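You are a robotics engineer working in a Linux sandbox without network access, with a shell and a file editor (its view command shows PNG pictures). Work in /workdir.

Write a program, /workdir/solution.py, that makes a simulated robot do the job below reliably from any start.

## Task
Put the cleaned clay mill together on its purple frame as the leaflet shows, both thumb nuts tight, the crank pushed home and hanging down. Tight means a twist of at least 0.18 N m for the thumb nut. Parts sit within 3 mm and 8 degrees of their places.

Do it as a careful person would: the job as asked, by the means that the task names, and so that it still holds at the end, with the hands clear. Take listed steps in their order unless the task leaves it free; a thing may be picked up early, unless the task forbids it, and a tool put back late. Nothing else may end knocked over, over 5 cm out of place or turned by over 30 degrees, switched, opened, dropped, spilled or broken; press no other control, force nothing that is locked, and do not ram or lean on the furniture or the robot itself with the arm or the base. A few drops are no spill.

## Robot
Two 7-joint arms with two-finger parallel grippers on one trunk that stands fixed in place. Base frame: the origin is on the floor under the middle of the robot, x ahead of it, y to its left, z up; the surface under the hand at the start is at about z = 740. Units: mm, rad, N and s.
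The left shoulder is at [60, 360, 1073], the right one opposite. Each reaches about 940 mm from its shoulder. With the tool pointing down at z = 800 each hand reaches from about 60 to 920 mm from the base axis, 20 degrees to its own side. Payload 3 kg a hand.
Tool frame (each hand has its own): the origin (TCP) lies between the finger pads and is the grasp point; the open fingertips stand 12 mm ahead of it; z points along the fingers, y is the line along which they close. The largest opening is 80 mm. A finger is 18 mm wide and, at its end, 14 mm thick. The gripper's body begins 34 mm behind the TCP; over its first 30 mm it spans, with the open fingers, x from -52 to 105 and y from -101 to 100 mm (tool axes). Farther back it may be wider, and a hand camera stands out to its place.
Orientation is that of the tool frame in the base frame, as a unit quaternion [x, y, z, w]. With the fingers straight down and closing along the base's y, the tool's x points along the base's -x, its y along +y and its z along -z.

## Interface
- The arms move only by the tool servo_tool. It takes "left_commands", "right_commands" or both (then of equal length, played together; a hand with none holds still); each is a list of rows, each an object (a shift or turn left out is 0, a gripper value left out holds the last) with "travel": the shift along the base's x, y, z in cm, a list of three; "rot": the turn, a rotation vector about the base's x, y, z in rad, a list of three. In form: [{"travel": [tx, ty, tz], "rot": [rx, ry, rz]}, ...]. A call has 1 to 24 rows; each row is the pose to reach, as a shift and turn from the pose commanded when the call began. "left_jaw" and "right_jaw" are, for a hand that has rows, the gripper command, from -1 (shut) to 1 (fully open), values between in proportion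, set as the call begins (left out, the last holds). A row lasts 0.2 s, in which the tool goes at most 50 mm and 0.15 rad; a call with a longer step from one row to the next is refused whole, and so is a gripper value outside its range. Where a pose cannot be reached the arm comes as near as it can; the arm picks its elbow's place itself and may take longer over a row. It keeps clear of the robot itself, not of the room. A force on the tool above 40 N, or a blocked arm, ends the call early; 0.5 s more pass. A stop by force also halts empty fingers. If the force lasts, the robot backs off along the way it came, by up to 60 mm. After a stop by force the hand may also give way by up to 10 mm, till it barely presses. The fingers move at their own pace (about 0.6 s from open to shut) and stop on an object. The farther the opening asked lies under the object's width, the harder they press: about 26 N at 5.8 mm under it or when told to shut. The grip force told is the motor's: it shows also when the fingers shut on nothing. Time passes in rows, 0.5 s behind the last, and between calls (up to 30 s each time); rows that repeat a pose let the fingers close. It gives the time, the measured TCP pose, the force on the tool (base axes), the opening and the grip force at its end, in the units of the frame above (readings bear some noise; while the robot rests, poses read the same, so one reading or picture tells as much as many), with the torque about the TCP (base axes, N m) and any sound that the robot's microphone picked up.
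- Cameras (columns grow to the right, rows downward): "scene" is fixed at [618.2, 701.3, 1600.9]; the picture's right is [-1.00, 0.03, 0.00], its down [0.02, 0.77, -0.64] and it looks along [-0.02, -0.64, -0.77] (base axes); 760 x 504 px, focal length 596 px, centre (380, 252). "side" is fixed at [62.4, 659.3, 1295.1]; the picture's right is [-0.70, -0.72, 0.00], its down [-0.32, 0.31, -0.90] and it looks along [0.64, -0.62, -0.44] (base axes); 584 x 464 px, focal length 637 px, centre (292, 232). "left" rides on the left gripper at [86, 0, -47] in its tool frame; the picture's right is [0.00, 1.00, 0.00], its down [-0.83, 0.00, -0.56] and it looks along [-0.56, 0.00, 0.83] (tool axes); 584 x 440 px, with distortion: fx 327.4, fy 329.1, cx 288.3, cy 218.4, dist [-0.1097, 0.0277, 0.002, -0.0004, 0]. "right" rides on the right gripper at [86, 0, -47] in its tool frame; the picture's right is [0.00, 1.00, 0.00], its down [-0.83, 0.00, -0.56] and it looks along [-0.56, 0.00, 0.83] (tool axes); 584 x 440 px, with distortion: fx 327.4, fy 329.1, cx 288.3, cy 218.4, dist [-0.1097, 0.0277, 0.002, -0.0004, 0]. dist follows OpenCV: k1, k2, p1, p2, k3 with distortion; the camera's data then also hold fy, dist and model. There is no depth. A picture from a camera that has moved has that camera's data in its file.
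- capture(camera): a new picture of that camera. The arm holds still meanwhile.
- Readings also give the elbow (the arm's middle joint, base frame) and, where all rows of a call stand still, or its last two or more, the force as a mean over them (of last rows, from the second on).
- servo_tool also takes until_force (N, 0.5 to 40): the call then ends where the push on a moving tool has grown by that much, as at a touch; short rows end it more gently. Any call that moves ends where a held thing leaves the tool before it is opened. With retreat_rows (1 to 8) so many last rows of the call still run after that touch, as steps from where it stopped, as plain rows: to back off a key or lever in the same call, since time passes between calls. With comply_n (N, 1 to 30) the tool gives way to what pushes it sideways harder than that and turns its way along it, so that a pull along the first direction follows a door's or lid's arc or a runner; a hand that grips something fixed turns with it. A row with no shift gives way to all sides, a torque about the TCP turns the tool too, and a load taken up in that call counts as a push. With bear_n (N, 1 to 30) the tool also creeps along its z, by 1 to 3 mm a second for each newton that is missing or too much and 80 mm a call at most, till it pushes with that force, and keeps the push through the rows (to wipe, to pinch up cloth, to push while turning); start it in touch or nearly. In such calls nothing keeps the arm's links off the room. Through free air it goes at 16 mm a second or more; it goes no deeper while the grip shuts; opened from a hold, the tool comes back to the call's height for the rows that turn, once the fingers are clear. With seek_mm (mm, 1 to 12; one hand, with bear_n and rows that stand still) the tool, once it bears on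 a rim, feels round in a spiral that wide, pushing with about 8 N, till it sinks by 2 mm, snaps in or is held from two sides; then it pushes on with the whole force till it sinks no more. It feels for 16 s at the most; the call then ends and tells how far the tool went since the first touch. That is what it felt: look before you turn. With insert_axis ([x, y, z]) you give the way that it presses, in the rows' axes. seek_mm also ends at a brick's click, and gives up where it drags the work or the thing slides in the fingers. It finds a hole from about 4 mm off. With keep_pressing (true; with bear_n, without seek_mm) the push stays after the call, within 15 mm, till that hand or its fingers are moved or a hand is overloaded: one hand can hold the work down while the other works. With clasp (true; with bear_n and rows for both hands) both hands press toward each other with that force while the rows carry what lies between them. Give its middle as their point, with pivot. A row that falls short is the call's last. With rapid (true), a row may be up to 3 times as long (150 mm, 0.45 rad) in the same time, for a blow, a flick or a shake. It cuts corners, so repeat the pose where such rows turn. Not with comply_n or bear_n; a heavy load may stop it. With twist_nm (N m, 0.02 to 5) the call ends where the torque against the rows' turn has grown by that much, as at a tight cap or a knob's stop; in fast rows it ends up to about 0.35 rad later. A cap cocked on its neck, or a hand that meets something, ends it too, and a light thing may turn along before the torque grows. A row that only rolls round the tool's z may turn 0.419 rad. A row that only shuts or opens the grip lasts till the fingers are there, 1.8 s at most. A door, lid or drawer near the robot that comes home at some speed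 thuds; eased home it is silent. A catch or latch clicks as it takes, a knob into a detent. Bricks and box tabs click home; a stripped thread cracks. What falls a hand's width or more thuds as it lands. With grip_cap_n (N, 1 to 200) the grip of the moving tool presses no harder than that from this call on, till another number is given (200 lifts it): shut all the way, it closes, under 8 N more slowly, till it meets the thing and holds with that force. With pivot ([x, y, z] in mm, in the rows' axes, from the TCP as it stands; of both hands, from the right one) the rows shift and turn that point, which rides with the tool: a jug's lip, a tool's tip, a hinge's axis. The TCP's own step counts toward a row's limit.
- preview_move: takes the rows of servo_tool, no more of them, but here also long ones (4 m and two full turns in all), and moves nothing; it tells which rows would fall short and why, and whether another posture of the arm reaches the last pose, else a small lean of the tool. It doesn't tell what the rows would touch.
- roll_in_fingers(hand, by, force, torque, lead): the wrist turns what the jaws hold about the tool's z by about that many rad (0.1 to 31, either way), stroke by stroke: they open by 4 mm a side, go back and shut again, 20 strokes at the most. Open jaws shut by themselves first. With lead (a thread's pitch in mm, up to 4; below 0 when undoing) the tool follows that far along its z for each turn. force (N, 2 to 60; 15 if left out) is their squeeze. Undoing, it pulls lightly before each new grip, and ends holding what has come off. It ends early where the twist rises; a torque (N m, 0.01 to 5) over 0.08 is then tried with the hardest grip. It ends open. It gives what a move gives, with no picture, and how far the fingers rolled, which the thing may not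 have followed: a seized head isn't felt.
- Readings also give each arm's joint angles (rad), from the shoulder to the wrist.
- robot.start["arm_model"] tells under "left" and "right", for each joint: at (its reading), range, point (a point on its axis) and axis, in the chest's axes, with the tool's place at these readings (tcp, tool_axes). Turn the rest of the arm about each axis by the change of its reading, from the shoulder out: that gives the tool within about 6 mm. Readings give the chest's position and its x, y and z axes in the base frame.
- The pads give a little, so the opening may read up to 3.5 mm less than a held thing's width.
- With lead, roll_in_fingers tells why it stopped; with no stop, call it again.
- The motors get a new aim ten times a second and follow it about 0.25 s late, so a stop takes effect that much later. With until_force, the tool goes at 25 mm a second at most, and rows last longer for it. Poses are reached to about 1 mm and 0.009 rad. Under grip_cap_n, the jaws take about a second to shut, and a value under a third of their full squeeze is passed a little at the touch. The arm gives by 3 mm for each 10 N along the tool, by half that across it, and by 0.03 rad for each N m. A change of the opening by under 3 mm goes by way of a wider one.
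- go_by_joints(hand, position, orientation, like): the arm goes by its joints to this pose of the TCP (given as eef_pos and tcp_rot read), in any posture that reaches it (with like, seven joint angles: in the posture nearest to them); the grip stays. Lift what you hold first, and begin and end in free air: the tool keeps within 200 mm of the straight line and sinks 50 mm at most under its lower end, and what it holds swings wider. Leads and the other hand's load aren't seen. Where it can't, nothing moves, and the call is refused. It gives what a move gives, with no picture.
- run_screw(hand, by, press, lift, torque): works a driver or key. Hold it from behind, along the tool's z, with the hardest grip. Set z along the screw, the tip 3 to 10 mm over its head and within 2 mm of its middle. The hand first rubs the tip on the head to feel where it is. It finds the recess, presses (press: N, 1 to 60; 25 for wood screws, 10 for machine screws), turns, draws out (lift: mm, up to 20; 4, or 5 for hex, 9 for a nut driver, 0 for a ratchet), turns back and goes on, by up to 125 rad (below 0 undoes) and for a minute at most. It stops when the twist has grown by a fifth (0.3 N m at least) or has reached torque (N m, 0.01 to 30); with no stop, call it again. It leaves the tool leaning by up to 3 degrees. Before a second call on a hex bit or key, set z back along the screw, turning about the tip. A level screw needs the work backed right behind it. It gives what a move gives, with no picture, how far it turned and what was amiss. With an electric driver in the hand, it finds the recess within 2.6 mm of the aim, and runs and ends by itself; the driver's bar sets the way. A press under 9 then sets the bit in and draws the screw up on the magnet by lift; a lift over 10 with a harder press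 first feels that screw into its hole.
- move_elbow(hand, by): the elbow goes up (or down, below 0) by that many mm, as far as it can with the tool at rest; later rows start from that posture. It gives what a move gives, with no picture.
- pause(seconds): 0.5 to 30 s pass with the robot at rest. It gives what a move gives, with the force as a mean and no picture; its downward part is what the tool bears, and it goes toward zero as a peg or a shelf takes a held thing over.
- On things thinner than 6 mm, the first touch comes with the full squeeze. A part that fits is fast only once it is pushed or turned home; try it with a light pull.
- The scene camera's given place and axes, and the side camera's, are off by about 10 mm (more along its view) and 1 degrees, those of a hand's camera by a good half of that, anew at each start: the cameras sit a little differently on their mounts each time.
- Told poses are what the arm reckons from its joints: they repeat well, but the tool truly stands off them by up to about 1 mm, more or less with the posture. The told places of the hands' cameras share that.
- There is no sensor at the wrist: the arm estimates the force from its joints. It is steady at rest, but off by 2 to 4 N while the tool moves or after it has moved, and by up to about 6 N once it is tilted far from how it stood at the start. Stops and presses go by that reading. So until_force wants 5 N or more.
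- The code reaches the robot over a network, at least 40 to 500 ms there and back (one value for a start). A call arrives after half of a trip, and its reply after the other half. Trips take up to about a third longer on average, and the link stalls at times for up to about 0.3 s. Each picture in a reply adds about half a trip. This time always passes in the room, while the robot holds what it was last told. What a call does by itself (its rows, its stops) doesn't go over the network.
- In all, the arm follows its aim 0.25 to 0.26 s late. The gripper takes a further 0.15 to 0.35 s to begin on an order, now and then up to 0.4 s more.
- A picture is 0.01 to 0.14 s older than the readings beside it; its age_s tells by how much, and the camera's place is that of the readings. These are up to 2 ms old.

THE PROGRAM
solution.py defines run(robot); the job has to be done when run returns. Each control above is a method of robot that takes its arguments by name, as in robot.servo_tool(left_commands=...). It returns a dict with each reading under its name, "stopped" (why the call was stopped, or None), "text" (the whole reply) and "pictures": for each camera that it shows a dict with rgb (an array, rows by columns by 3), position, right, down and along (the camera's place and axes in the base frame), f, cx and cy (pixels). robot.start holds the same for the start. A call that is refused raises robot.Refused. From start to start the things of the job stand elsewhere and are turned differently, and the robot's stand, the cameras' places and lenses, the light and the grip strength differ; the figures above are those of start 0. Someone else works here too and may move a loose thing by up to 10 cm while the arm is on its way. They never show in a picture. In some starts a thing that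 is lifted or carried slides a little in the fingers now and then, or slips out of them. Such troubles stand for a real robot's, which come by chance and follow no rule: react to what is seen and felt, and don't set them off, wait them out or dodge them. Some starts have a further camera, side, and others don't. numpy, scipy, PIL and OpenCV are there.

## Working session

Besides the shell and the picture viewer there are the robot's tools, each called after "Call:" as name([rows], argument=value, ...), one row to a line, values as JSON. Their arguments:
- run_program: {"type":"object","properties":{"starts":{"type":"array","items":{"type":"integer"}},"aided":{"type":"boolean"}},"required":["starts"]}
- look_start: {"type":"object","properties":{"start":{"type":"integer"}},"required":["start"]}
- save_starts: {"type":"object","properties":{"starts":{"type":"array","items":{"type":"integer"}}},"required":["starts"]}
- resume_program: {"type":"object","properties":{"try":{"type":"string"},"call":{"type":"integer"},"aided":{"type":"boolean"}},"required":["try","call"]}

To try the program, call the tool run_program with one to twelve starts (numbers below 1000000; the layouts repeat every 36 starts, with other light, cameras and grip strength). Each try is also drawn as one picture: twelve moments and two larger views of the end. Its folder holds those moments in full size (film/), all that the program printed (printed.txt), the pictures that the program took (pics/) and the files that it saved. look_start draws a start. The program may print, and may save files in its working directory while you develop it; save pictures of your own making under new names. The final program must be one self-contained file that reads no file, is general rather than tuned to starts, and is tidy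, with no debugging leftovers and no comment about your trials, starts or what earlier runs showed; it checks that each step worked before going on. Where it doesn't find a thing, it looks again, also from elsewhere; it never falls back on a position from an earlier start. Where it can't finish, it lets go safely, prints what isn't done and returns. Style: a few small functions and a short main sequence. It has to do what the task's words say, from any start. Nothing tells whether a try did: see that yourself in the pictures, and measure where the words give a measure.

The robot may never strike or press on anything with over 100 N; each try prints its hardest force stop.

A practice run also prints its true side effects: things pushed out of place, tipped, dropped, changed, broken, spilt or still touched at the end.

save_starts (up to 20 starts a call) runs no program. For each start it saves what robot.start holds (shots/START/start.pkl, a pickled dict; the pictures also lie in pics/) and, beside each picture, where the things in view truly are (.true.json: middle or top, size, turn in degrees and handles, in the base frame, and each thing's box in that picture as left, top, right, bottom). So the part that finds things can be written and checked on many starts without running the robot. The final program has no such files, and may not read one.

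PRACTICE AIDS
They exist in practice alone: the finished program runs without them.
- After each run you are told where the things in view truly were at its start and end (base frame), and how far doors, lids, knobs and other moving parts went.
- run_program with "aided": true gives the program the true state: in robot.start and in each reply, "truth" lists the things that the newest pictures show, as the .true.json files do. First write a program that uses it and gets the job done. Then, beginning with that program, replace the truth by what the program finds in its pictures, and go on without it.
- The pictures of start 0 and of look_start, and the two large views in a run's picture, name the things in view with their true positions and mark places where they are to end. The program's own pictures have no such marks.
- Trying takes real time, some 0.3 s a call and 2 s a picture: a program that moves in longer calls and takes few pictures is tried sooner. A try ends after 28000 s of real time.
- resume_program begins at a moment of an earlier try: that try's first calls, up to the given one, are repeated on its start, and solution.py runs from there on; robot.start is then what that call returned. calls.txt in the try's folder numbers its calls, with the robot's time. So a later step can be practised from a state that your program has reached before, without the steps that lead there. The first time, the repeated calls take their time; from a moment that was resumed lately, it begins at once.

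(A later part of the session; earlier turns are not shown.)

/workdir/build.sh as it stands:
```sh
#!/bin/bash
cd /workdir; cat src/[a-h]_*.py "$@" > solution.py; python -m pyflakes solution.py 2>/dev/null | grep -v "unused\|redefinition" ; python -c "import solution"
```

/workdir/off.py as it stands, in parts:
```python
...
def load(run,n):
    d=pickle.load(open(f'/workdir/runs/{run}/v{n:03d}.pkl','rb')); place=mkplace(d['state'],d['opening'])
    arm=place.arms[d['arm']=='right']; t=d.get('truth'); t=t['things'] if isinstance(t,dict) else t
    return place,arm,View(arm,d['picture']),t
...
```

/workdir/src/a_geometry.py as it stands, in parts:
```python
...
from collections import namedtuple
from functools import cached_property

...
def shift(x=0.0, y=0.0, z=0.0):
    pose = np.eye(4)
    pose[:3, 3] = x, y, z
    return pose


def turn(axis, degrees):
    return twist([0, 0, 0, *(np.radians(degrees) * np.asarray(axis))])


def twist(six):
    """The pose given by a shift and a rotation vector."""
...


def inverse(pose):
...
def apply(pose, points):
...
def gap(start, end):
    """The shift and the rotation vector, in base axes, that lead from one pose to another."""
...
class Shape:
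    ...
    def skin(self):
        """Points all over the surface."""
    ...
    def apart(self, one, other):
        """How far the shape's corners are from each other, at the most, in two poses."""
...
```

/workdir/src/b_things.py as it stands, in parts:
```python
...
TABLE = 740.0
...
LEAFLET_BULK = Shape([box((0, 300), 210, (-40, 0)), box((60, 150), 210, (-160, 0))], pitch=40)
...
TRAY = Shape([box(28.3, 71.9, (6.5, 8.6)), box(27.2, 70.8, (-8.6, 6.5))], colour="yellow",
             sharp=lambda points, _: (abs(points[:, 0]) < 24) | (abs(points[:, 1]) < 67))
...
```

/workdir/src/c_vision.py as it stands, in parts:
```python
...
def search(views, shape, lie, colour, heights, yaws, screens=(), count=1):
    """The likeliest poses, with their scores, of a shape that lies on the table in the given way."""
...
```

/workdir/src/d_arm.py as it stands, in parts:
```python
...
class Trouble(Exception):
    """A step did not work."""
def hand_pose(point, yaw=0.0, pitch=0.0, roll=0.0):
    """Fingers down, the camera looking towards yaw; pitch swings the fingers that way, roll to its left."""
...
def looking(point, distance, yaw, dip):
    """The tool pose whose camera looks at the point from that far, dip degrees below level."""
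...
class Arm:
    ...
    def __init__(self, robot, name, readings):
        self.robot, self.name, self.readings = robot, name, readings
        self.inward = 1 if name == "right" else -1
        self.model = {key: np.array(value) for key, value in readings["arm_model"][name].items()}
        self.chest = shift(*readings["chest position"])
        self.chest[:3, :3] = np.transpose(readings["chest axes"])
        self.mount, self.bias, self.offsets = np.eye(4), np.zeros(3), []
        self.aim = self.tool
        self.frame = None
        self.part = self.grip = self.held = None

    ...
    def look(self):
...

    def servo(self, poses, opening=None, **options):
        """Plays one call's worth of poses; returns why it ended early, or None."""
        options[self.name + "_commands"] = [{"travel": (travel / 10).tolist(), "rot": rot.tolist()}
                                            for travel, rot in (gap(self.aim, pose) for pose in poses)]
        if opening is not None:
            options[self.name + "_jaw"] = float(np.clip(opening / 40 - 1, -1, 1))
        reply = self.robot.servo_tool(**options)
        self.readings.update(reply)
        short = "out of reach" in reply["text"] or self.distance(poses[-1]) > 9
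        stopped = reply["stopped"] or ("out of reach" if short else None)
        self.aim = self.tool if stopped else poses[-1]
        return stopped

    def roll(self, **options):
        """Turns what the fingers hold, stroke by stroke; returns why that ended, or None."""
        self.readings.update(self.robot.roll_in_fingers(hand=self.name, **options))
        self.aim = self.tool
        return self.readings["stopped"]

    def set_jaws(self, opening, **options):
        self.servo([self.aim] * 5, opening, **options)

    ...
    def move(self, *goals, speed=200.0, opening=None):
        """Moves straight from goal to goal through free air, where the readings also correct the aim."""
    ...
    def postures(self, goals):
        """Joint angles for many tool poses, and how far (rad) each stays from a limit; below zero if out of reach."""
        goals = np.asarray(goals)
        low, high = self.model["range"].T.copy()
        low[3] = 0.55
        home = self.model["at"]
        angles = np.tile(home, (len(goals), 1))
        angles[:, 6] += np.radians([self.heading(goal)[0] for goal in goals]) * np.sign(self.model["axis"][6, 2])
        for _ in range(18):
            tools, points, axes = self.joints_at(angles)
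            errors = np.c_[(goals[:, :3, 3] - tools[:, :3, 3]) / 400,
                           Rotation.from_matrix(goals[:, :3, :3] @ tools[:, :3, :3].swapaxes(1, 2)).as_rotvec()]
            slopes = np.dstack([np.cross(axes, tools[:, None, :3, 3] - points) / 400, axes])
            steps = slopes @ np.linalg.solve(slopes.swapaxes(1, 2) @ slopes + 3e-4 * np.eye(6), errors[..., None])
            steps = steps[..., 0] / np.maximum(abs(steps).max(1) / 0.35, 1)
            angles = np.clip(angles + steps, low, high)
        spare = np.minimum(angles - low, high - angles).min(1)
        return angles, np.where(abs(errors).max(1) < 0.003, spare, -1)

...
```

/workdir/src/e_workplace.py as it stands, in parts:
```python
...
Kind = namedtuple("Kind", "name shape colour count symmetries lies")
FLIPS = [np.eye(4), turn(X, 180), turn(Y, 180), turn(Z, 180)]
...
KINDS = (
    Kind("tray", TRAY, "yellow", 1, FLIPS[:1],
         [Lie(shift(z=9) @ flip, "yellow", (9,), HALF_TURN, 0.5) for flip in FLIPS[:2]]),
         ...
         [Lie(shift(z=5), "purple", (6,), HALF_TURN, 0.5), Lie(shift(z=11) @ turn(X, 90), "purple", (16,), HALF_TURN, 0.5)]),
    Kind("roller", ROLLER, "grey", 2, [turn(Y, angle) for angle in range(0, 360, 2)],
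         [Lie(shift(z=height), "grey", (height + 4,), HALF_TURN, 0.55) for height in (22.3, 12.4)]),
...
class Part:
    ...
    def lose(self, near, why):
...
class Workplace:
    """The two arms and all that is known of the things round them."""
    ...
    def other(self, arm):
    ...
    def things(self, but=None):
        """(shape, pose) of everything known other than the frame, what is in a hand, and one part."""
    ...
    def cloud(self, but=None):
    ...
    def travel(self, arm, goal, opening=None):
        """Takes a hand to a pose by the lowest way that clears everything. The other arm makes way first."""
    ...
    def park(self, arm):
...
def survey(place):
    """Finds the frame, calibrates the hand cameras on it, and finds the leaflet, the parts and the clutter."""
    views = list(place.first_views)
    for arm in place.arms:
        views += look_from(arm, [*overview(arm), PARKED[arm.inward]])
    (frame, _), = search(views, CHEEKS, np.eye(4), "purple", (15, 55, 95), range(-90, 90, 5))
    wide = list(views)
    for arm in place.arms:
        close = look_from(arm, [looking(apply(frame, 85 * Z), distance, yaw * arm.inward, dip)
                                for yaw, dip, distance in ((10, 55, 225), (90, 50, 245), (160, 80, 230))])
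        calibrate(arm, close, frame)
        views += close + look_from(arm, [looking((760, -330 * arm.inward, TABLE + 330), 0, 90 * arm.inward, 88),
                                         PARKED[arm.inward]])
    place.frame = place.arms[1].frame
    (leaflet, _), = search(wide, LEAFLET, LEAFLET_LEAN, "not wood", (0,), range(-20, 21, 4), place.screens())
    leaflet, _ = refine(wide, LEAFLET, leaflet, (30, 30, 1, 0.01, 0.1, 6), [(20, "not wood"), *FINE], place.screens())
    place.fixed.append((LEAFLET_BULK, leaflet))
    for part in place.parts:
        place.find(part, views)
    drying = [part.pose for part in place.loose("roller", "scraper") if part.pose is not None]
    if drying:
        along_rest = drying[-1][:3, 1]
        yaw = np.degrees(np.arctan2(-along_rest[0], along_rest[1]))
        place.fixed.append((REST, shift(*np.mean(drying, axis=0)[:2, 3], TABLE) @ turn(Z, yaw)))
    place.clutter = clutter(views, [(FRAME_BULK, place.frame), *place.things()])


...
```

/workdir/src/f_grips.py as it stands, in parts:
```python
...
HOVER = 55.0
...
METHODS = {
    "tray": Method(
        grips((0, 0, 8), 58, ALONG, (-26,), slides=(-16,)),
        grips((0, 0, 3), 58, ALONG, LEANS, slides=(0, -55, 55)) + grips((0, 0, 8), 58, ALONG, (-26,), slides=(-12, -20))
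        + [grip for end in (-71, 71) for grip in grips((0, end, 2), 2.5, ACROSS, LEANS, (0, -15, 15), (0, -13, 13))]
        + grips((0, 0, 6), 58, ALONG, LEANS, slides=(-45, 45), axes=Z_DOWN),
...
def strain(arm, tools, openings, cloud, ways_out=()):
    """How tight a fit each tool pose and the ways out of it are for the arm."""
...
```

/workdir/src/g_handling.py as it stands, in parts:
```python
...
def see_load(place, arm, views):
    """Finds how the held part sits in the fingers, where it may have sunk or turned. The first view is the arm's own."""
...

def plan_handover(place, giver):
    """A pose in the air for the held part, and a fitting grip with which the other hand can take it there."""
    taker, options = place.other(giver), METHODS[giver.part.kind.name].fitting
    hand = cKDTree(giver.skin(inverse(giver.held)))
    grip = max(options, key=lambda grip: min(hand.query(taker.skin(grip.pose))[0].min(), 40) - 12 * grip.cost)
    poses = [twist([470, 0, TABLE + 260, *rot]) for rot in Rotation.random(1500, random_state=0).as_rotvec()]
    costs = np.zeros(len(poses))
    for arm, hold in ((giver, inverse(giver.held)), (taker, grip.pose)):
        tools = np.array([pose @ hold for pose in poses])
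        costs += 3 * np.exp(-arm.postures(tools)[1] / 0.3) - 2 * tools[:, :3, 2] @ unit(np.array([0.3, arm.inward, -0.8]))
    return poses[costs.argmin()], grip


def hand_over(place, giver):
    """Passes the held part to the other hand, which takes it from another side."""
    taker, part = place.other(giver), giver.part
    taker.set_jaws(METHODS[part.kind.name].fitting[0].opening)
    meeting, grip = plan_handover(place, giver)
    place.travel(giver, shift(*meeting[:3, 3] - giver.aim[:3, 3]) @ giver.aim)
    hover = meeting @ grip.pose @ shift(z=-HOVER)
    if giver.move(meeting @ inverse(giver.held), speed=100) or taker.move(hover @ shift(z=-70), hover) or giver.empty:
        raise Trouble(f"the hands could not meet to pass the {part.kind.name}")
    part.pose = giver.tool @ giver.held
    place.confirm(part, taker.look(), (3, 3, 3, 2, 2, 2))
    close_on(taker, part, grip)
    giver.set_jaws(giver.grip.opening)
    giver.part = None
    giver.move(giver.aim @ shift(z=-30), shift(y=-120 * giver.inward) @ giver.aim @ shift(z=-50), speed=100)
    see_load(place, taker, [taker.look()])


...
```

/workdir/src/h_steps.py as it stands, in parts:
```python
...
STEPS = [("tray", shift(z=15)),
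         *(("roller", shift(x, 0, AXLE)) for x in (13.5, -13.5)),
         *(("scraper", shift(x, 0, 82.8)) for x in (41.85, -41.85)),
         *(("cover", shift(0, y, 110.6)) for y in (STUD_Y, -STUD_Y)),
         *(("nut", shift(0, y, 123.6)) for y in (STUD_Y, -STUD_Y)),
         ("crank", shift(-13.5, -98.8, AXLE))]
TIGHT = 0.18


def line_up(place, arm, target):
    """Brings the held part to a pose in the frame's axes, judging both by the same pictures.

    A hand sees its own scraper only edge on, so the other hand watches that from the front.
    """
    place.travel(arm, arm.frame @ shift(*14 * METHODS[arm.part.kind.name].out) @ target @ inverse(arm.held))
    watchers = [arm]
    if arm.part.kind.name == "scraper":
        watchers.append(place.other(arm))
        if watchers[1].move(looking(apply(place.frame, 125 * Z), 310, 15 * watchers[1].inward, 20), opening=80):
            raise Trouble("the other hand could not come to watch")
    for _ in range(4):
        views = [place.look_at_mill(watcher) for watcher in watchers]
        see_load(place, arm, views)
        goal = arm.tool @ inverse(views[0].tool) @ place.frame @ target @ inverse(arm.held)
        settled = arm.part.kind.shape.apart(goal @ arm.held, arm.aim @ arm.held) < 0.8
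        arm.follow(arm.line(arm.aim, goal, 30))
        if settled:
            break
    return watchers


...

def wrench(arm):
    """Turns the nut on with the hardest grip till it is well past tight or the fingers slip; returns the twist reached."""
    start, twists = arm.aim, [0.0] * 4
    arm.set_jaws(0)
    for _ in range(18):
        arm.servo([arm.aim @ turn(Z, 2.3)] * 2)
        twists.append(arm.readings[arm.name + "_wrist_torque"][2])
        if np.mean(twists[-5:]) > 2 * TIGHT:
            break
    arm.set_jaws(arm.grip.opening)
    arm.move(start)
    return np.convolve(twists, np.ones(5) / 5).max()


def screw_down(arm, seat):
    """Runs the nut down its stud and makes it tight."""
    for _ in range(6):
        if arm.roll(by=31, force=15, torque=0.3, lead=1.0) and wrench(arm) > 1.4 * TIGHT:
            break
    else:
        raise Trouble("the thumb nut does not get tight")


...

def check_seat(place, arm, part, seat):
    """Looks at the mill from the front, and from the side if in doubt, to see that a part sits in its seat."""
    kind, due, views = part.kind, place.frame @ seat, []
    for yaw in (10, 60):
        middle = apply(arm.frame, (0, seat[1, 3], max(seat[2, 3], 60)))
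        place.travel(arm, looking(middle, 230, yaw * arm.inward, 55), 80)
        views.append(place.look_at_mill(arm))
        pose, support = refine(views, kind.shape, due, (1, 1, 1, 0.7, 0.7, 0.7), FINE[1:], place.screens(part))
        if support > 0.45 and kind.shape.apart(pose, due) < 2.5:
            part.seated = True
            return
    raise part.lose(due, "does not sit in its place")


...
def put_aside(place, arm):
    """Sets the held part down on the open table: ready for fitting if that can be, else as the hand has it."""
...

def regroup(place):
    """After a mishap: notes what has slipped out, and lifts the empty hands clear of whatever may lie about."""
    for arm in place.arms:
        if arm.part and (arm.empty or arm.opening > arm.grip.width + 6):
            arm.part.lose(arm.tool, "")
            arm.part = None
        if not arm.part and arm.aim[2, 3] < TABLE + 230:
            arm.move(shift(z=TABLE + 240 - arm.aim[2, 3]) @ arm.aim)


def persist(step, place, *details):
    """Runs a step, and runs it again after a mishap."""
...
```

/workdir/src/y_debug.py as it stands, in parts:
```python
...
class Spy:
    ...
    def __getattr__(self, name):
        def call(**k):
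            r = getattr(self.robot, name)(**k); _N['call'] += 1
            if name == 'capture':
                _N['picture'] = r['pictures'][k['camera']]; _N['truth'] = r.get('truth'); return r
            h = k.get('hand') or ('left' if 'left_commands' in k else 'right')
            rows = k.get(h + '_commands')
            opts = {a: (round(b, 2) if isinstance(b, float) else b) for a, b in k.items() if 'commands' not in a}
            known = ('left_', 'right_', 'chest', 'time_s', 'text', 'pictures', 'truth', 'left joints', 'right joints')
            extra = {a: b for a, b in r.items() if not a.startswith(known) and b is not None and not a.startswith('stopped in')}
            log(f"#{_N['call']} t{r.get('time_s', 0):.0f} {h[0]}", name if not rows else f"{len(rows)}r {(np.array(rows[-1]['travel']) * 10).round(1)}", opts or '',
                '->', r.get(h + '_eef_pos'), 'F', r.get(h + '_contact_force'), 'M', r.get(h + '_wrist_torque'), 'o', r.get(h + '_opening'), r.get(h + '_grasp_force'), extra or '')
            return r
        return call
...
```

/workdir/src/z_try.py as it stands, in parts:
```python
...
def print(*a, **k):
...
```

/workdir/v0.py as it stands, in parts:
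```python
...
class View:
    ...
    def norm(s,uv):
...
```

```bash
cd /workdir && python - <<'EOF'
import re
def sub(f,a,b):
    s=open(f).read(); assert s.count(a)==1,(f,a,s.count(a)); open(f,'w').write(s.replace(a,b))
def subfn(f,name,new):
    s=open(f).read(); m=re.search(r'^( *)def '+name+r'\(.*?(?=^\s*\n^ {0,4}(def |class |@|# ---|[A-Z_]+ =)|\Z)',s,re.S|re.M); 
open('ed.py','w').write('''import re,glob,ast
def _f(k): return glob.glob(f'/workdir/src/{k}_*.py')[0] if len(k)==1 else k
def sub(k,a,b):
    f=_f(k); s=open(f).read(); assert s.count(a)==1,(f,a,s.count(a)); open(f,'w').write(s.replace(a,b))
def fn(k,name,new):
    """replace function or method by name"""
    f=_f(k); s=open(f).read(); ns=[n for n in ast.walk(ast.parse(s)) if isinstance(n,(ast.FunctionDef,ast.ClassDef)) and n.name==name]; assert len(ns)==1,(name,len(ns))
    n=ns[0]; L=s.split('\\n'); first=min([n.lineno]+[d.lineno for d in n.decorator_list])
    end=n.end_lineno
    if not new:
        while end<len(L) and not L[end].strip(): end+=1
    L[first-1:end]=new.strip('\\n').split('\\n') if new else []; open(f,'w').write('\\n'.join(L))
''')
from ed import *
sub('d','''        low[3] = 0.55
''','''        low[3:6], high[4] = (0.55, -1.7, -0.45), 1.7
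''')
sub('d','''    def set_jaws(''','''    def unwind(self, goal):
        """Goes to a pose by the joints, into the arm's usual posture."""
        self.readings.update(self.robot.go_by_joints(
            hand=self.name, position=goal[:3, 3].tolist(), like=self.postures([goal])[0][0].tolist(),
            orientation=Rotation.from_matrix(goal[:3, :3]).as_quat().tolist()))
        self.aim = self.tool

    def set_jaws(''')
sub('y',"""r.get(h + '_grasp_force'), extra or '')""","""r.get(h + '_grasp_force'), extra or '')
            with open('joints.pkl', 'ab') as f: pickle.dump((_N['call'], h, r.get(h + '_eef_pos'), r.get(h + '_tcp_rot'), r.get(h + '_joint angles')), f)""")
sub('h','''        if watchers[1].move(looking(apply(place.frame, 125 * Z), 310, 15 * watchers[1].inward, 20), opening=80):
            raise Trouble("the other hand could not come to watch")
''','''        watchers[1].move(looking(apply(place.frame, (target[0, 3], 0, 112)), 350, 15 * watchers[1].inward, 20), opening=80)
''')
fn('h','wrench','''
def wrench(arm):
    """Turns the nut on with the hardest grip till it is well past tight or the fingers slip; returns the twist reached."""
    def twist_at(pose):
        arm.servo([pose] * 2)
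        return arm.readings[arm.name + "_wrist_torque"][2]

    start, twists = arm.aim, [0.0] * 3
    idle = np.mean([twist_at(start) for _ in range(6)])
    arm.set_jaws(0)
    while len(twists) < 33 and np.mean(twists[-4:]) < 2 * TIGHT:
        twists.append(twist_at(arm.aim @ turn(Z, 1.5)) - idle)
    arm.set_jaws(arm.grip.opening)
    arm.move(start)
    return np.convolve(twists, np.ones(4) / 4).max()
''')
fn('h','screw_down','''
def screw_down(arm, sitting):
    """Starts the nut on its thread, runs it down and makes it tight."""
    height = METHODS["nut"].release
    for turning in (3, 31, 31, 31, 31, 31, 31):
        stopped = arm.roll(by=turning, force=15, torque=0.28, lead=THREAD)
        height = max(height - THREAD * abs(arm.readings["fingers rolled"]) / (2 * np.pi), 0)
        arm.move(arm.frame @ shift(z=height) @ sitting @ arm.grip.hold, speed=30)
        if stopped and wrench(arm) > 1.25 * TIGHT:
            return
    raise Trouble("the thumb nut does not get tight")
''')
sub('h','TIGHT = 0.18\n','TIGHT, THREAD = 0.18, 1.0\n')
sub('h','screw_down(arm, seat)','screw_down(arm, sitting)')
sub('h','if support > 0.45 and kind.shape.apart(pose, due) < 2.5:','if support > 0.45 and sits(kind, pose, due):')
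sub('h','def check_seat(','''def sits(kind, pose, due, tolerance=2.5):
    """Whether a part's middle is within the tolerance of where it is due, and the part is turned as it should be."""
    middle = (kind.shape.bounds[:, 0].min(0) + kind.shape.bounds[:, 1].max(0)) / 2
    angle = min(np.linalg.norm(gap(pose @ same, due)[1]) for same in kind.symmetries)
    return np.linalg.norm(apply(pose, middle) - apply(due, middle)) < tolerance and angle < np.radians(6)


def check_seat(''')
sub('e','''Kind("tray", TRAY, "yellow", 1, FLIPS[:1],''','''Kind("tray", TRAY, "yellow", 1, FLIPS[::3],''')
sub('e','''[turn(Y, angle) for angle in range(0, 360, 2)],''','''[turn(Y, angle) @ end for angle in range(0, 360, 2) for end in FLIPS[::3]],''')
EOF
grep -n '"table\|table' shots/0/pics/*scene.true.json | head -3; python - <<'EOF'
import json,pickle,numpy as np
d=pickle.load(open('/workdir/shots/0/start.pkl','rb')); p=d['pictures']['scene']
import cv2
cv2.imwrite('/workdir/tmp/a.png',p['rgb'][...,::-1])
print({t['name'] for i in range(3) for t in __import__('truth').things(i)})
EOF
```

```text
{'catch tray', 'black daisy bead', 'silver end cap', 'thumb nut', 'crank handle', 'pen blank', 'yellow drum bead', 'bead board', 'scraper plate', 'bearing cover', 'steel roller', 'pink round bead', 'drying rest'}
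```

View /workdir/tmp/a.png

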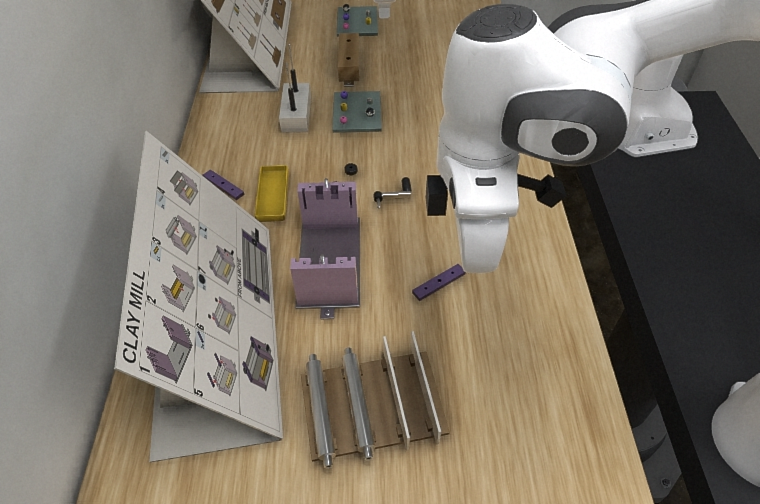

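```bash
cd /workdir && python - <<'EOF'
from ed import *
fn('g','plan_handover','''
def plan_handover(place, giver):
    """A pose low over the table for the held part, and a fitting grip with which the other hand can take it there."""
    taker, options = place.other(giver), METHODS[giver.part.kind.name].fitting
    hand = cKDTree(giver.skin(inverse(giver.held)))
    grip = max(options, key=lambda grip: min(hand.query(taker.skin(grip.pose))[0].min(), 40) - 12 * grip.cost)
    holds = ((giver, inverse(giver.held)), (taker, grip.pose))
    turns = np.array([twist([0, 0, 0, *rot]) for rot in Rotation.random(2000, random_state=0).as_rotvec()])
    askew = -sum((turns @ hold)[:, :3, 2] @ (0.3, arm.inward, -0.8) for arm, hold in holds)
    poses, costs = zip(*((shift(x, y, TABLE + z) @ turns[i], askew[i] + (z - x) / 100) for i in askew.argsort()[:16]
                         for x in (470, 520) for y in (-50, 50) for z in (110, 170, 240)))
    for arm, hold in holds:
        costs = costs + strain(arm, np.array(poses) @ hold, arm.opening, place.cloud() + 25 * Z,
                               [lambda tool: tool @ shift(z=-2 * HOVER)])
    return poses[costs.argmin()], grip
''')
sub('g','''    place.travel(giver, shift(*meeting[:3, 3] - giver.aim[:3, 3]) @ giver.aim)
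    hover = meeting @ grip.pose @ shift(z=-HOVER)
    if giver.move(meeting @ inverse(giver.held), speed=100) or taker.move(hover @ shift(z=-70), hover) or giver.empty:
''','''    place.travel(giver, meeting @ inverse(giver.held))
    see_load(place, giver, [giver.look()])
    hover = meeting @ grip.pose @ shift(z=-HOVER)
    if giver.move(meeting @ inverse(giver.held), speed=60) or taker.move(hover @ shift(z=-HOVER), hover) or giver.empty:
''')
fn('h','regroup','''
def regroup(place):
    """After a mishap: notes what has slipped out, and lifts the empty hands clear of whatever may lie about."""
    for arm in place.arms:
        if arm.part and (arm.empty or arm.opening > arm.grip.width + 6):
            arm.part.lose(arm.tool, "")
            arm.part = None
        rise = 20 if arm.part else max(TABLE + 240 - arm.aim[2, 3], 0)
        if arm.move(shift(z=rise) @ arm.aim) == "out of reach":
            arm.unwind(hand_pose((480, -250 * arm.inward, TABLE + 300), 40 * arm.inward))
''')
fn('h','run','''
def withdraw(place):
    """Sets down whatever is still held and takes both hands away."""
    for arm in sorted(place.arms, key=lambda arm: arm.part is None):
        if arm.part:
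            put_aside(place, arm)
        place.park(arm)


def run(robot):
    place = Workplace(robot)
    try:
        persist(survey, place)
        for name, seat in STEPS:
            persist(fill, place, name, seat)
            if name == "tray":
                persist(fetch_early, place, "cover")
                persist(fetch_early, place, "nut")
    except Trouble as trouble:
        print(f"giving up: {trouble}. Not in place: {', '.join(p.kind.name for p in place.parts if not p.seated)}")
    with suppress(Trouble):
        persist(withdraw, place)
''')
sub('a','from functools','from contextlib import suppress\nfrom functools')
sub('d','''        reply = self.robot.servo_tool(**options)
        self.readings.update(reply)
''','''        reply = self.call(self.robot.servo_tool, **options)
''')
sub('d','''    def servo(self''','''    def call(self, control, **options):
        try:
            self.readings.update(control(**options))
        except self.robot.Refused as refusal:
            raise Trouble(f"the {self.name} arm refused to move: {refusal}") from None
        self.aim = self.tool
        return self.readings

    def servo(self''')
sub('d','''        self.readings.update(self.robot.roll_in_fingers(hand=self.name, **options))
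        self.aim = self.tool
        return self.readings["stopped"]
''','''        return self.call(self.robot.roll_in_fingers, hand=self.name, **options)["stopped"]
''')
sub('d','''        self.readings.update(self.robot.go_by_joints(
            hand=self.name, position=goal[:3, 3].tolist(), like=self.postures([goal])[0][0].tolist(),
            orientation=Rotation.from_matrix(goal[:3, :3]).as_quat().tolist()))
        self.aim = self.tool
''','''        self.call(self.robot.go_by_joints, hand=self.name, position=goal[:3, 3].tolist(),
                  orientation=Rotation.from_matrix(goal[:3, :3]).as_quat().tolist(), like=self.postures([goal])[0][0].tolist())
''')
sub('e','''        self.frame = None
        self.fixed = []''','''        self.frame = shift(z=TABLE)
        self.fixed = []''')
sub('e','''    place.fixed.append((LEAFLET_BULK, leaflet))''','''    place.fixed = [(LEAFLET_BULK, leaflet)]''')
EOF
./build.sh src/y_debug.py src/z_try.py
```

```text
(no output)
```

Call:
run_program(starts=[0,3,4,6,9,12], aided=true)

```text
start 0: the program ran to its end; ended at 987 s after 351 calls; force stops 0; side effects: none; picture: runs/016_start0/film.png
truly, at the start (base frame, mm): steel roller middle [652.0, 289.0, 763.0], turned -170.0 degrees; scraper plate middle [551.0, 271.0, 771.0], turned -80.0 degrees; bearing cover middle [930.0, -205.0, 745.0], turned -131.0 degrees; steel roller middle [708.0, 298.0, 763.0], turned 10.0 degrees; scraper plate middle [595.0, 278.0, 771.0], turned -80.0 degrees; bearing cover middle [508.0, 57.0, 745.0], turned 123.0 degrees; catch tray middle [825.0, -174.0, 749.0], turned -88.0 degrees; crank handle middle [583.0, -164.0, 749.0], turned -87.0 degrees; thumb nut middle [698.0, -183.0, 748.0], turned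 -123.0 degrees; thumb nut middle [667.0, -237.0, 748.0], turned 81.0 degrees; drying rest middle [630.0, 285.0, 750.0], turned -80.0 degrees; black daisy bead middle [625.0, -417.0, 759.0], turned 127.0 degrees; pink round bead middle [685.0, -394.0, 756.0], turned -159.0 degrees; pen blank middle [795.0, -405.0, 822.0], turned -90.0 degrees; yellow drum bead middle [685.0, -440.0, 757.0], turned 164.0 degrees; silver end cap middle [625.0, -463.0, 756.0], turned 90.0 degrees
truly, at the end (base frame, mm): steel roller middle [719.0, 1.0, 831.0], turned -180.0 degrees; scraper plate middle [663.0, 0.0, 823.0], turned -90.0 degrees; bearing cover middle [705.0, 88.0, 851.0], turned -90.0 degrees; steel roller middle [691.0, 0.0, 831.0], turned 0.0 degrees; scraper plate middle [747.0, 0.0, 823.0], turned -90.0 degrees; bearing cover middle [705.0, -88.0, 851.0], turned 90.0 degrees; catch tray middle [705.0, 0.0, 755.0], turned -90.0 degrees; crank handle middle [690.0, -112.0, 800.0], turned -91.0 degrees; thumb nut middle [705.0, 88.0, 864.0], turned 147.0 degrees; thumb nut middle [705.0, -88.0, 864.0], turned -70.0 degrees; silver end cap middle [625.0, -463.0, 756.0], turned 90.0 degrees; black daisy bead middle [625.0, -417.0, 759.0], turned 127.0 degrees; bead board middle [655.0, -440.0, 748.0], turned -90.0 degrees; purple round bead middle [685.0, -486.0, 757.0], turned 90.0 degrees; yellow drum bead middle [685.0, -440.0, 757.0], turned 164.0 degrees; pink round bead middle [685.0, -394.0, 756.0], turned -159.0 degrees
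tra rol rol scr scr cov cov [206 nut is no longer where it was] nut nut cra cpu 69 rss 285

start 3: the program ran to its end; ended at 301 s after 125 calls; force stops 0; side effects: none; picture: runs/016_start3/film.png
truly, at the start (base frame, mm): steel roller middle [675.0, 341.0, 763.0], turned -145.0 degrees; scraper plate middle [591.0, 282.0, 771.0], turned -55.0 degrees; bearing cover middle [782.0, -137.0, 745.0], turned 172.0 degrees; steel roller middle [722.0, 374.0, 763.0], turned 35.0 degrees; scraper plate middle [628.0, 308.0, 771.0], turned -55.0 degrees; bearing cover middle [573.0, 9.0, 745.0], turned 22.0 degrees; catch tray middle [914.0, -160.0, 749.0], turned 177.0 degrees; crank handle middle [599.0, -127.0, 749.0], turned -95.0 degrees; thumb nut middle [482.0, 90.0, 748.0], turned 53.0 degrees; thumb nut middle [449.0, -53.0, 748.0], turned -66.0 degrees; black daisy bead middle [625.0, -317.0, 759.0], turned 127.0 degrees; pink round bead middle [685.0, -294.0, 756.0], turned -159.0 degrees; yellow drum bead middle [685.0, -340.0, 757.0], turned 164.0 degrees; bead board middle [655.0, -340.0, 748.0], turned -90.0 degrees; silver end cap middle [625.0, -363.0, 756.0], turned 90.0 degrees; pen blank middle [795.0, -305.0, 822.0], turned -90.0 degrees
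truly, at the end (base frame, mm): steel roller middle [428.0, 221.0, 753.0], turned -97.0 degrees; scraper plate middle [591.0, 283.0, 771.0], turned -55.0 degrees; bearing cover middle [782.0, -137.0, 745.0], turned 172.0 degrees; steel roller middle [719.0, 101.0, 831.0], turned 0.0 degrees; scraper plate middle [628.0, 308.0, 771.0], turned -55.0 degrees; bearing cover middle [573.0, 9.0, 745.0], turned 22.0 degrees; catch tray middle [705.0, 100.0, 755.0], turned 90.0 degrees; crank handle middle [599.0, -127.0, 749.0], turned -95.0 degrees; thumb nut middle [482.0, 90.0, 748.0], turned 53.0 degrees; thumb nut middle [449.0, -53.0, 748.0], turned -66.0 degrees; silver end cap middle [625.0, -363.0, 756.0], turned 90.0 degrees; black daisy bead middle [625.0, -317.0, 759.0], turned 127.0 degrees; purple round bead middle [685.0, -386.0, 757.0], turned 90.0 degrees; bead board middle [655.0, -340.0, 748.0], turned -90.0 degrees; drying rest middle [658.0, 329.0, 750.0], turned -55.0 degrees; yellow drum bead middle [685.0, -340.0, 757.0], turned 164.0 degrees
tra rol [98 hands could not meet to pass roller] [106 hands could not meet to pass roller] [114 hands could not meet to pass roller] [115 giving up: left arm refused to move: it found no way there; nothing moved. Not in place: cover, cover, roller, crank, sc] [117 left arm was stopped on its way: out of reach] cpu 42 rss 281

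start 4: the program ran to its end; ended at 1070 s after 331 calls; force stops 0; side effects: none; picture: runs/016_start4/film.png
truly, at the start (base frame, mm): steel roller middle [661.0, 178.0, 763.0], turned -152.0 degrees; scraper plate middle [569.0, 130.0, 771.0], turned -62.0 degrees; bearing cover middle [524.0, -127.0, 745.0], turned -60.0 degrees; steel roller middle [711.0, 204.0, 763.0], turned 28.0 degrees; scraper plate middle [609.0, 151.0, 771.0], turned -62.0 degrees; bearing cover middle [665.0, -271.0, 745.0], turned -106.0 degrees; catch tray middle [856.0, -236.0, 749.0], turned -10.0 degrees; crank handle middle [502.0, -235.0, 749.0], turned -73.0 degrees; thumb nut middle [614.0, -186.0, 748.0], turned 69.0 degrees; thumb nut middle [612.0, -385.0, 748.0], turned 126.0 degrees; black daisy bead middle [625.0, -467.0, 759.0], turned 127.0 degrees; pink round bead middle [685.0, -444.0, 756.0], turned -159.0 degrees; silver end cap middle [625.0, -513.0, 756.0], turned 90.0 degrees; yellow drum bead middle [685.0, -490.0, 757.0], turned 164.0 degrees; bead board middle [655.0, -490.0, 748.0], turned -90.0 degrees; drying rest middle [641.0, 167.0, 750.0], turned -62.0 degrees
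truly, at the end (base frame, mm): steel roller middle [692.0, -51.0, 831.0], turned 0.0 degrees; scraper plate middle [747.0, -50.0, 823.0], turned -90.0 degrees; bearing cover middle [705.0, 38.0, 851.0], turned 90.0 degrees; steel roller middle [719.0, -50.0, 831.0], turned 0.0 degrees; scraper plate middle [663.0, -50.0, 823.0], turned -90.0 degrees; bearing cover middle [704.0, -138.0, 851.0], turned 90.0 degrees; catch tray middle [704.0, -50.0, 755.0], turned -90.0 degrees; crank handle middle [691.0, -162.0, 800.0], turned -90.0 degrees; thumb nut middle [705.0, 38.0, 864.0], turned -150.0 degrees; thumb nut middle [705.0, -138.0, 864.0], turned -61.0 degrees; black daisy bead middle [625.0, -467.0, 759.0], turned 127.0 degrees; silver end cap middle [625.0, -513.0, 756.0], turned 90.0 degrees; bead board middle [655.0, -490.0, 748.0], turned -90.0 degrees; yellow drum bead middle [685.0, -490.0, 757.0], turned 164.0 degrees; pink round bead middle [685.0, -444.0, 756.0], turned -159.0 degrees; purple round bead middle [685.0, -536.0, 757.0], turned 90.0 degrees
tra rol rol scr scr cov cov [195 right arm was stopped on its way: out of reach] [198 right arm was stopped on its way: out of reach] [201 right arm was stopped on its way: out of reach] nut nut cra cpu 54 rss 282

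start 6: the program ran to its end; ended at 424 s after 165 calls; force stops 0; side effects: none; picture: runs/016_start6/film.png
truly, at the start (base frame, mm): steel roller middle [611.0, 258.0, 763.0], turned -158.0 degrees; scraper plate middle [515.0, 220.0, 771.0], turned -68.0 degrees; bearing cover middle [805.0, -86.0, 745.0], turned -177.0 degrees; steel roller middle [664.0, 279.0, 763.0], turned 22.0 degrees; scraper plate middle [557.0, 237.0, 771.0], turned -68.0 degrees; bearing cover middle [718.0, -210.0, 745.0], turned 58.0 degrees; catch tray middle [831.0, -301.0, 749.0], turned -1.0 degrees; crank handle middle [532.0, -242.0, 749.0], turned -111.0 degrees; thumb nut middle [617.0, -167.0, 748.0], turned -130.0 degrees; thumb nut middle [478.0, -28.0, 748.0], turned 140.0 degrees; black daisy bead middle [625.0, -417.0, 759.0], turned 127.0 degrees; drying rest middle [590.0, 250.0, 750.0], turned -68.0 degrees; pink round bead middle [685.0, -394.0, 756.0], turned -159.0 degrees; pen blank middle [795.0, -405.0, 822.0], turned -90.0 degrees; yellow drum bead middle [685.0, -440.0, 757.0], turned 164.0 degrees; silver end cap middle [625.0, -463.0, 756.0], turned 90.0 degrees
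truly, at the end (base frame, mm): steel roller middle [428.0, 78.0, 753.0], turned -97.0 degrees; scraper plate middle [515.0, 220.0, 771.0], turned -68.0 degrees; bearing cover middle [450.0, -140.0, 745.0], turned -120.0 degrees; steel roller middle [719.0, 0.0, 831.0], turned 180.0 degrees; scraper plate middle [557.0, 237.0, 771.0], turned -68.0 degrees; bearing cover middle [718.0, -210.0, 745.0], turned 58.0 degrees; catch tray middle [705.0, 0.0, 755.0], turned -90.0 degrees; crank handle middle [532.0, -242.0, 749.0], turned -111.0 degrees; thumb nut middle [617.0, -167.0, 748.0], turned -130.0 degrees; thumb nut middle [478.0, -28.0, 748.0], turned 140.0 degrees; silver end cap middle [625.0, -463.0, 756.0], turned 90.0 degrees; black daisy bead middle [625.0, -417.0, 759.0], turned 127.0 degrees; bead board middle [655.0, -440.0, 748.0], turned -90.0 degrees; purple round bead middle [685.0, -486.0, 757.0], turned 90.0 degrees; yellow drum bead middle [685.0, -440.0, 757.0], turned 164.0 degrees; pink round bead middle [685.0, -394.0, 756.0], turned -159.0 degrees
[51 right arm was stopped on its way: stopped in row 12 (right hand): held thing left tool] tra [88 cover was not between fingers] rol [148 hands could not meet to pass roller] [157 hands could not meet to pass roller] [158 giving up: left arm refused to move: it found no way there; nothing moved. Not in place: cover, cover, roller, crank, sc] cpu 81 rss 286

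start 9: the program ran to its end; ended at 1034 s after 333 calls; force stops 0; side effects: none; picture: runs/016_start9/film.png
truly, at the start (base frame, mm): steel roller middle [649.0, 352.0, 763.0], turned 172.0 degrees; scraper plate middle [547.0, 365.0, 771.0], turned -98.0 degrees; bearing cover middle [557.0, 29.0, 745.0], turned 21.0 degrees; steel roller middle [705.0, 344.0, 763.0], turned -8.0 degrees; scraper plate middle [591.0, 359.0, 771.0], turned -98.0 degrees; bearing cover middle [797.0, -93.0, 745.0], turned 6.0 degrees; catch tray middle [915.0, -187.0, 749.0], turned -178.0 degrees; crank handle middle [604.0, -139.0, 749.0], turned -116.0 degrees; thumb nut middle [611.0, 158.0, 748.0], turned 167.0 degrees; thumb nut middle [803.0, -210.0, 748.0], turned -8.0 degrees; drying rest middle [626.0, 355.0, 750.0], turned -98.0 degrees; black daisy bead middle [675.0, -317.0, 759.0], turned 127.0 degrees; pink round bead middle [735.0, -294.0, 756.0], turned -159.0 degrees; silver end cap middle [675.0, -363.0, 756.0], turned 90.0 degrees
truly, at the end (base frame, mm): steel roller middle [742.0, 100.0, 831.0], turned 0.0 degrees; scraper plate middle [713.0, 101.0, 823.0], turned 90.0 degrees; bearing cover middle [755.0, 189.0, 851.0], turned -90.0 degrees; steel roller middle [769.0, 100.0, 831.0], turned 0.0 degrees; scraper plate middle [797.0, 99.0, 823.0], turned -90.0 degrees; bearing cover middle [755.0, 12.0, 851.0], turned -90.0 degrees; catch tray middle [756.0, 100.0, 755.0], turned -90.0 degrees; crank handle middle [742.0, -12.0, 800.0], turned -90.0 degrees; thumb nut middle [755.0, 188.0, 864.0], turned 138.0 degrees; thumb nut middle [755.0, 12.0, 864.0], turned -117.0 degrees; drying rest middle [626.0, 355.0,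 750.0], turned -98.0 degrees; silver end cap middle [675.0, -363.0, 756.0], turned 90.0 degrees; black daisy bead middle [675.0, -317.0, 759.0], turned 127.0 degrees
tra rol rol scr scr cov cov nut [271 right arm was stopped on its way: out of reach] [274 right arm was stopped on its way: out of reach] nut cra cpu 60 rss 281

start 12: the program ran to its end; ended at 1080 s after 347 calls; force stops 0; side effects: none; picture: runs/016_start12/film.png
truly, at the start (base frame, mm): steel roller middle [731.0, 227.0, 763.0], turned 171.0 degrees; scraper plate middle [629.0, 243.0, 771.0], turned -99.0 degrees; bearing cover middle [495.0, -236.0, 745.0], turned 177.0 degrees; steel roller middle [787.0, 218.0, 763.0], turned -9.0 degrees; scraper plate middle [673.0, 236.0, 771.0], turned -99.0 degrees; bearing cover middle [727.0, -257.0, 745.0], turned -1.0 degrees; catch tray middle [908.0, -343.0, 749.0], turned 171.0 degrees; crank handle middle [585.0, -302.0, 749.0], turned -79.0 degrees; thumb nut middle [628.0, 20.0, 748.0], turned 57.0 degrees; thumb nut middle [455.0, -32.0, 748.0], turned 12.0 degrees; drying rest middle [709.0, 230.0, 750.0], turned -99.0 degrees; black daisy bead middle [625.0, -467.0, 759.0], turned 127.0 degrees; pink round bead middle [685.0, -444.0, 756.0], turned -159.0 degrees; silver end cap middle [625.0, -513.0, 756.0], turned 90.0 degrees; yellow drum bead middle [685.0, -490.0, 757.0], turned 164.0 degrees; bead board middle [655.0, -490.0, 748.0], turned -90.0 degrees
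truly, at the end (base frame, mm): steel roller middle [719.0, -50.0, 831.0], turned 0.0 degrees; scraper plate middle [663.0, -49.0, 823.0], turned -90.0 degrees; bearing cover middle [706.0, -138.0, 851.0], turned -90.0 degrees; steel roller middle [692.0, -51.0, 831.0], turned 0.0 degrees; scraper plate middle [747.0, -49.0, 823.0], turned -90.0 degrees; bearing cover middle [705.0, 38.0, 851.0], turned -90.0 degrees; catch tray middle [706.0, -50.0, 755.0], turned 90.0 degrees; crank handle middle [690.0, -162.0, 800.0], turned -91.0 degrees; thumb nut middle [705.0, -138.0, 864.0], turned 71.0 degrees; thumb nut middle [705.0, 38.0, 864.0], turned 133.0 degrees; black daisy bead middle [625.0, -467.0, 759.0], turned 127.0 degrees; silver end cap middle [625.0, -513.0, 756.0], turned 90.0 degrees; bead board middle [655.0, -490.0, 748.0], turned -90.0 degrees; yellow drum bead middle [685.0, -490.0, 757.0], turned 164.0 degrees; pink round bead middle [685.0, -444.0, 756.0], turned -159.0 degrees; purple round bead middle [685.0, -536.0, 757.0], turned 90.0 degrees
tra rol rol scr scr cov cov nut nut cra cpu 68 rss 280
```

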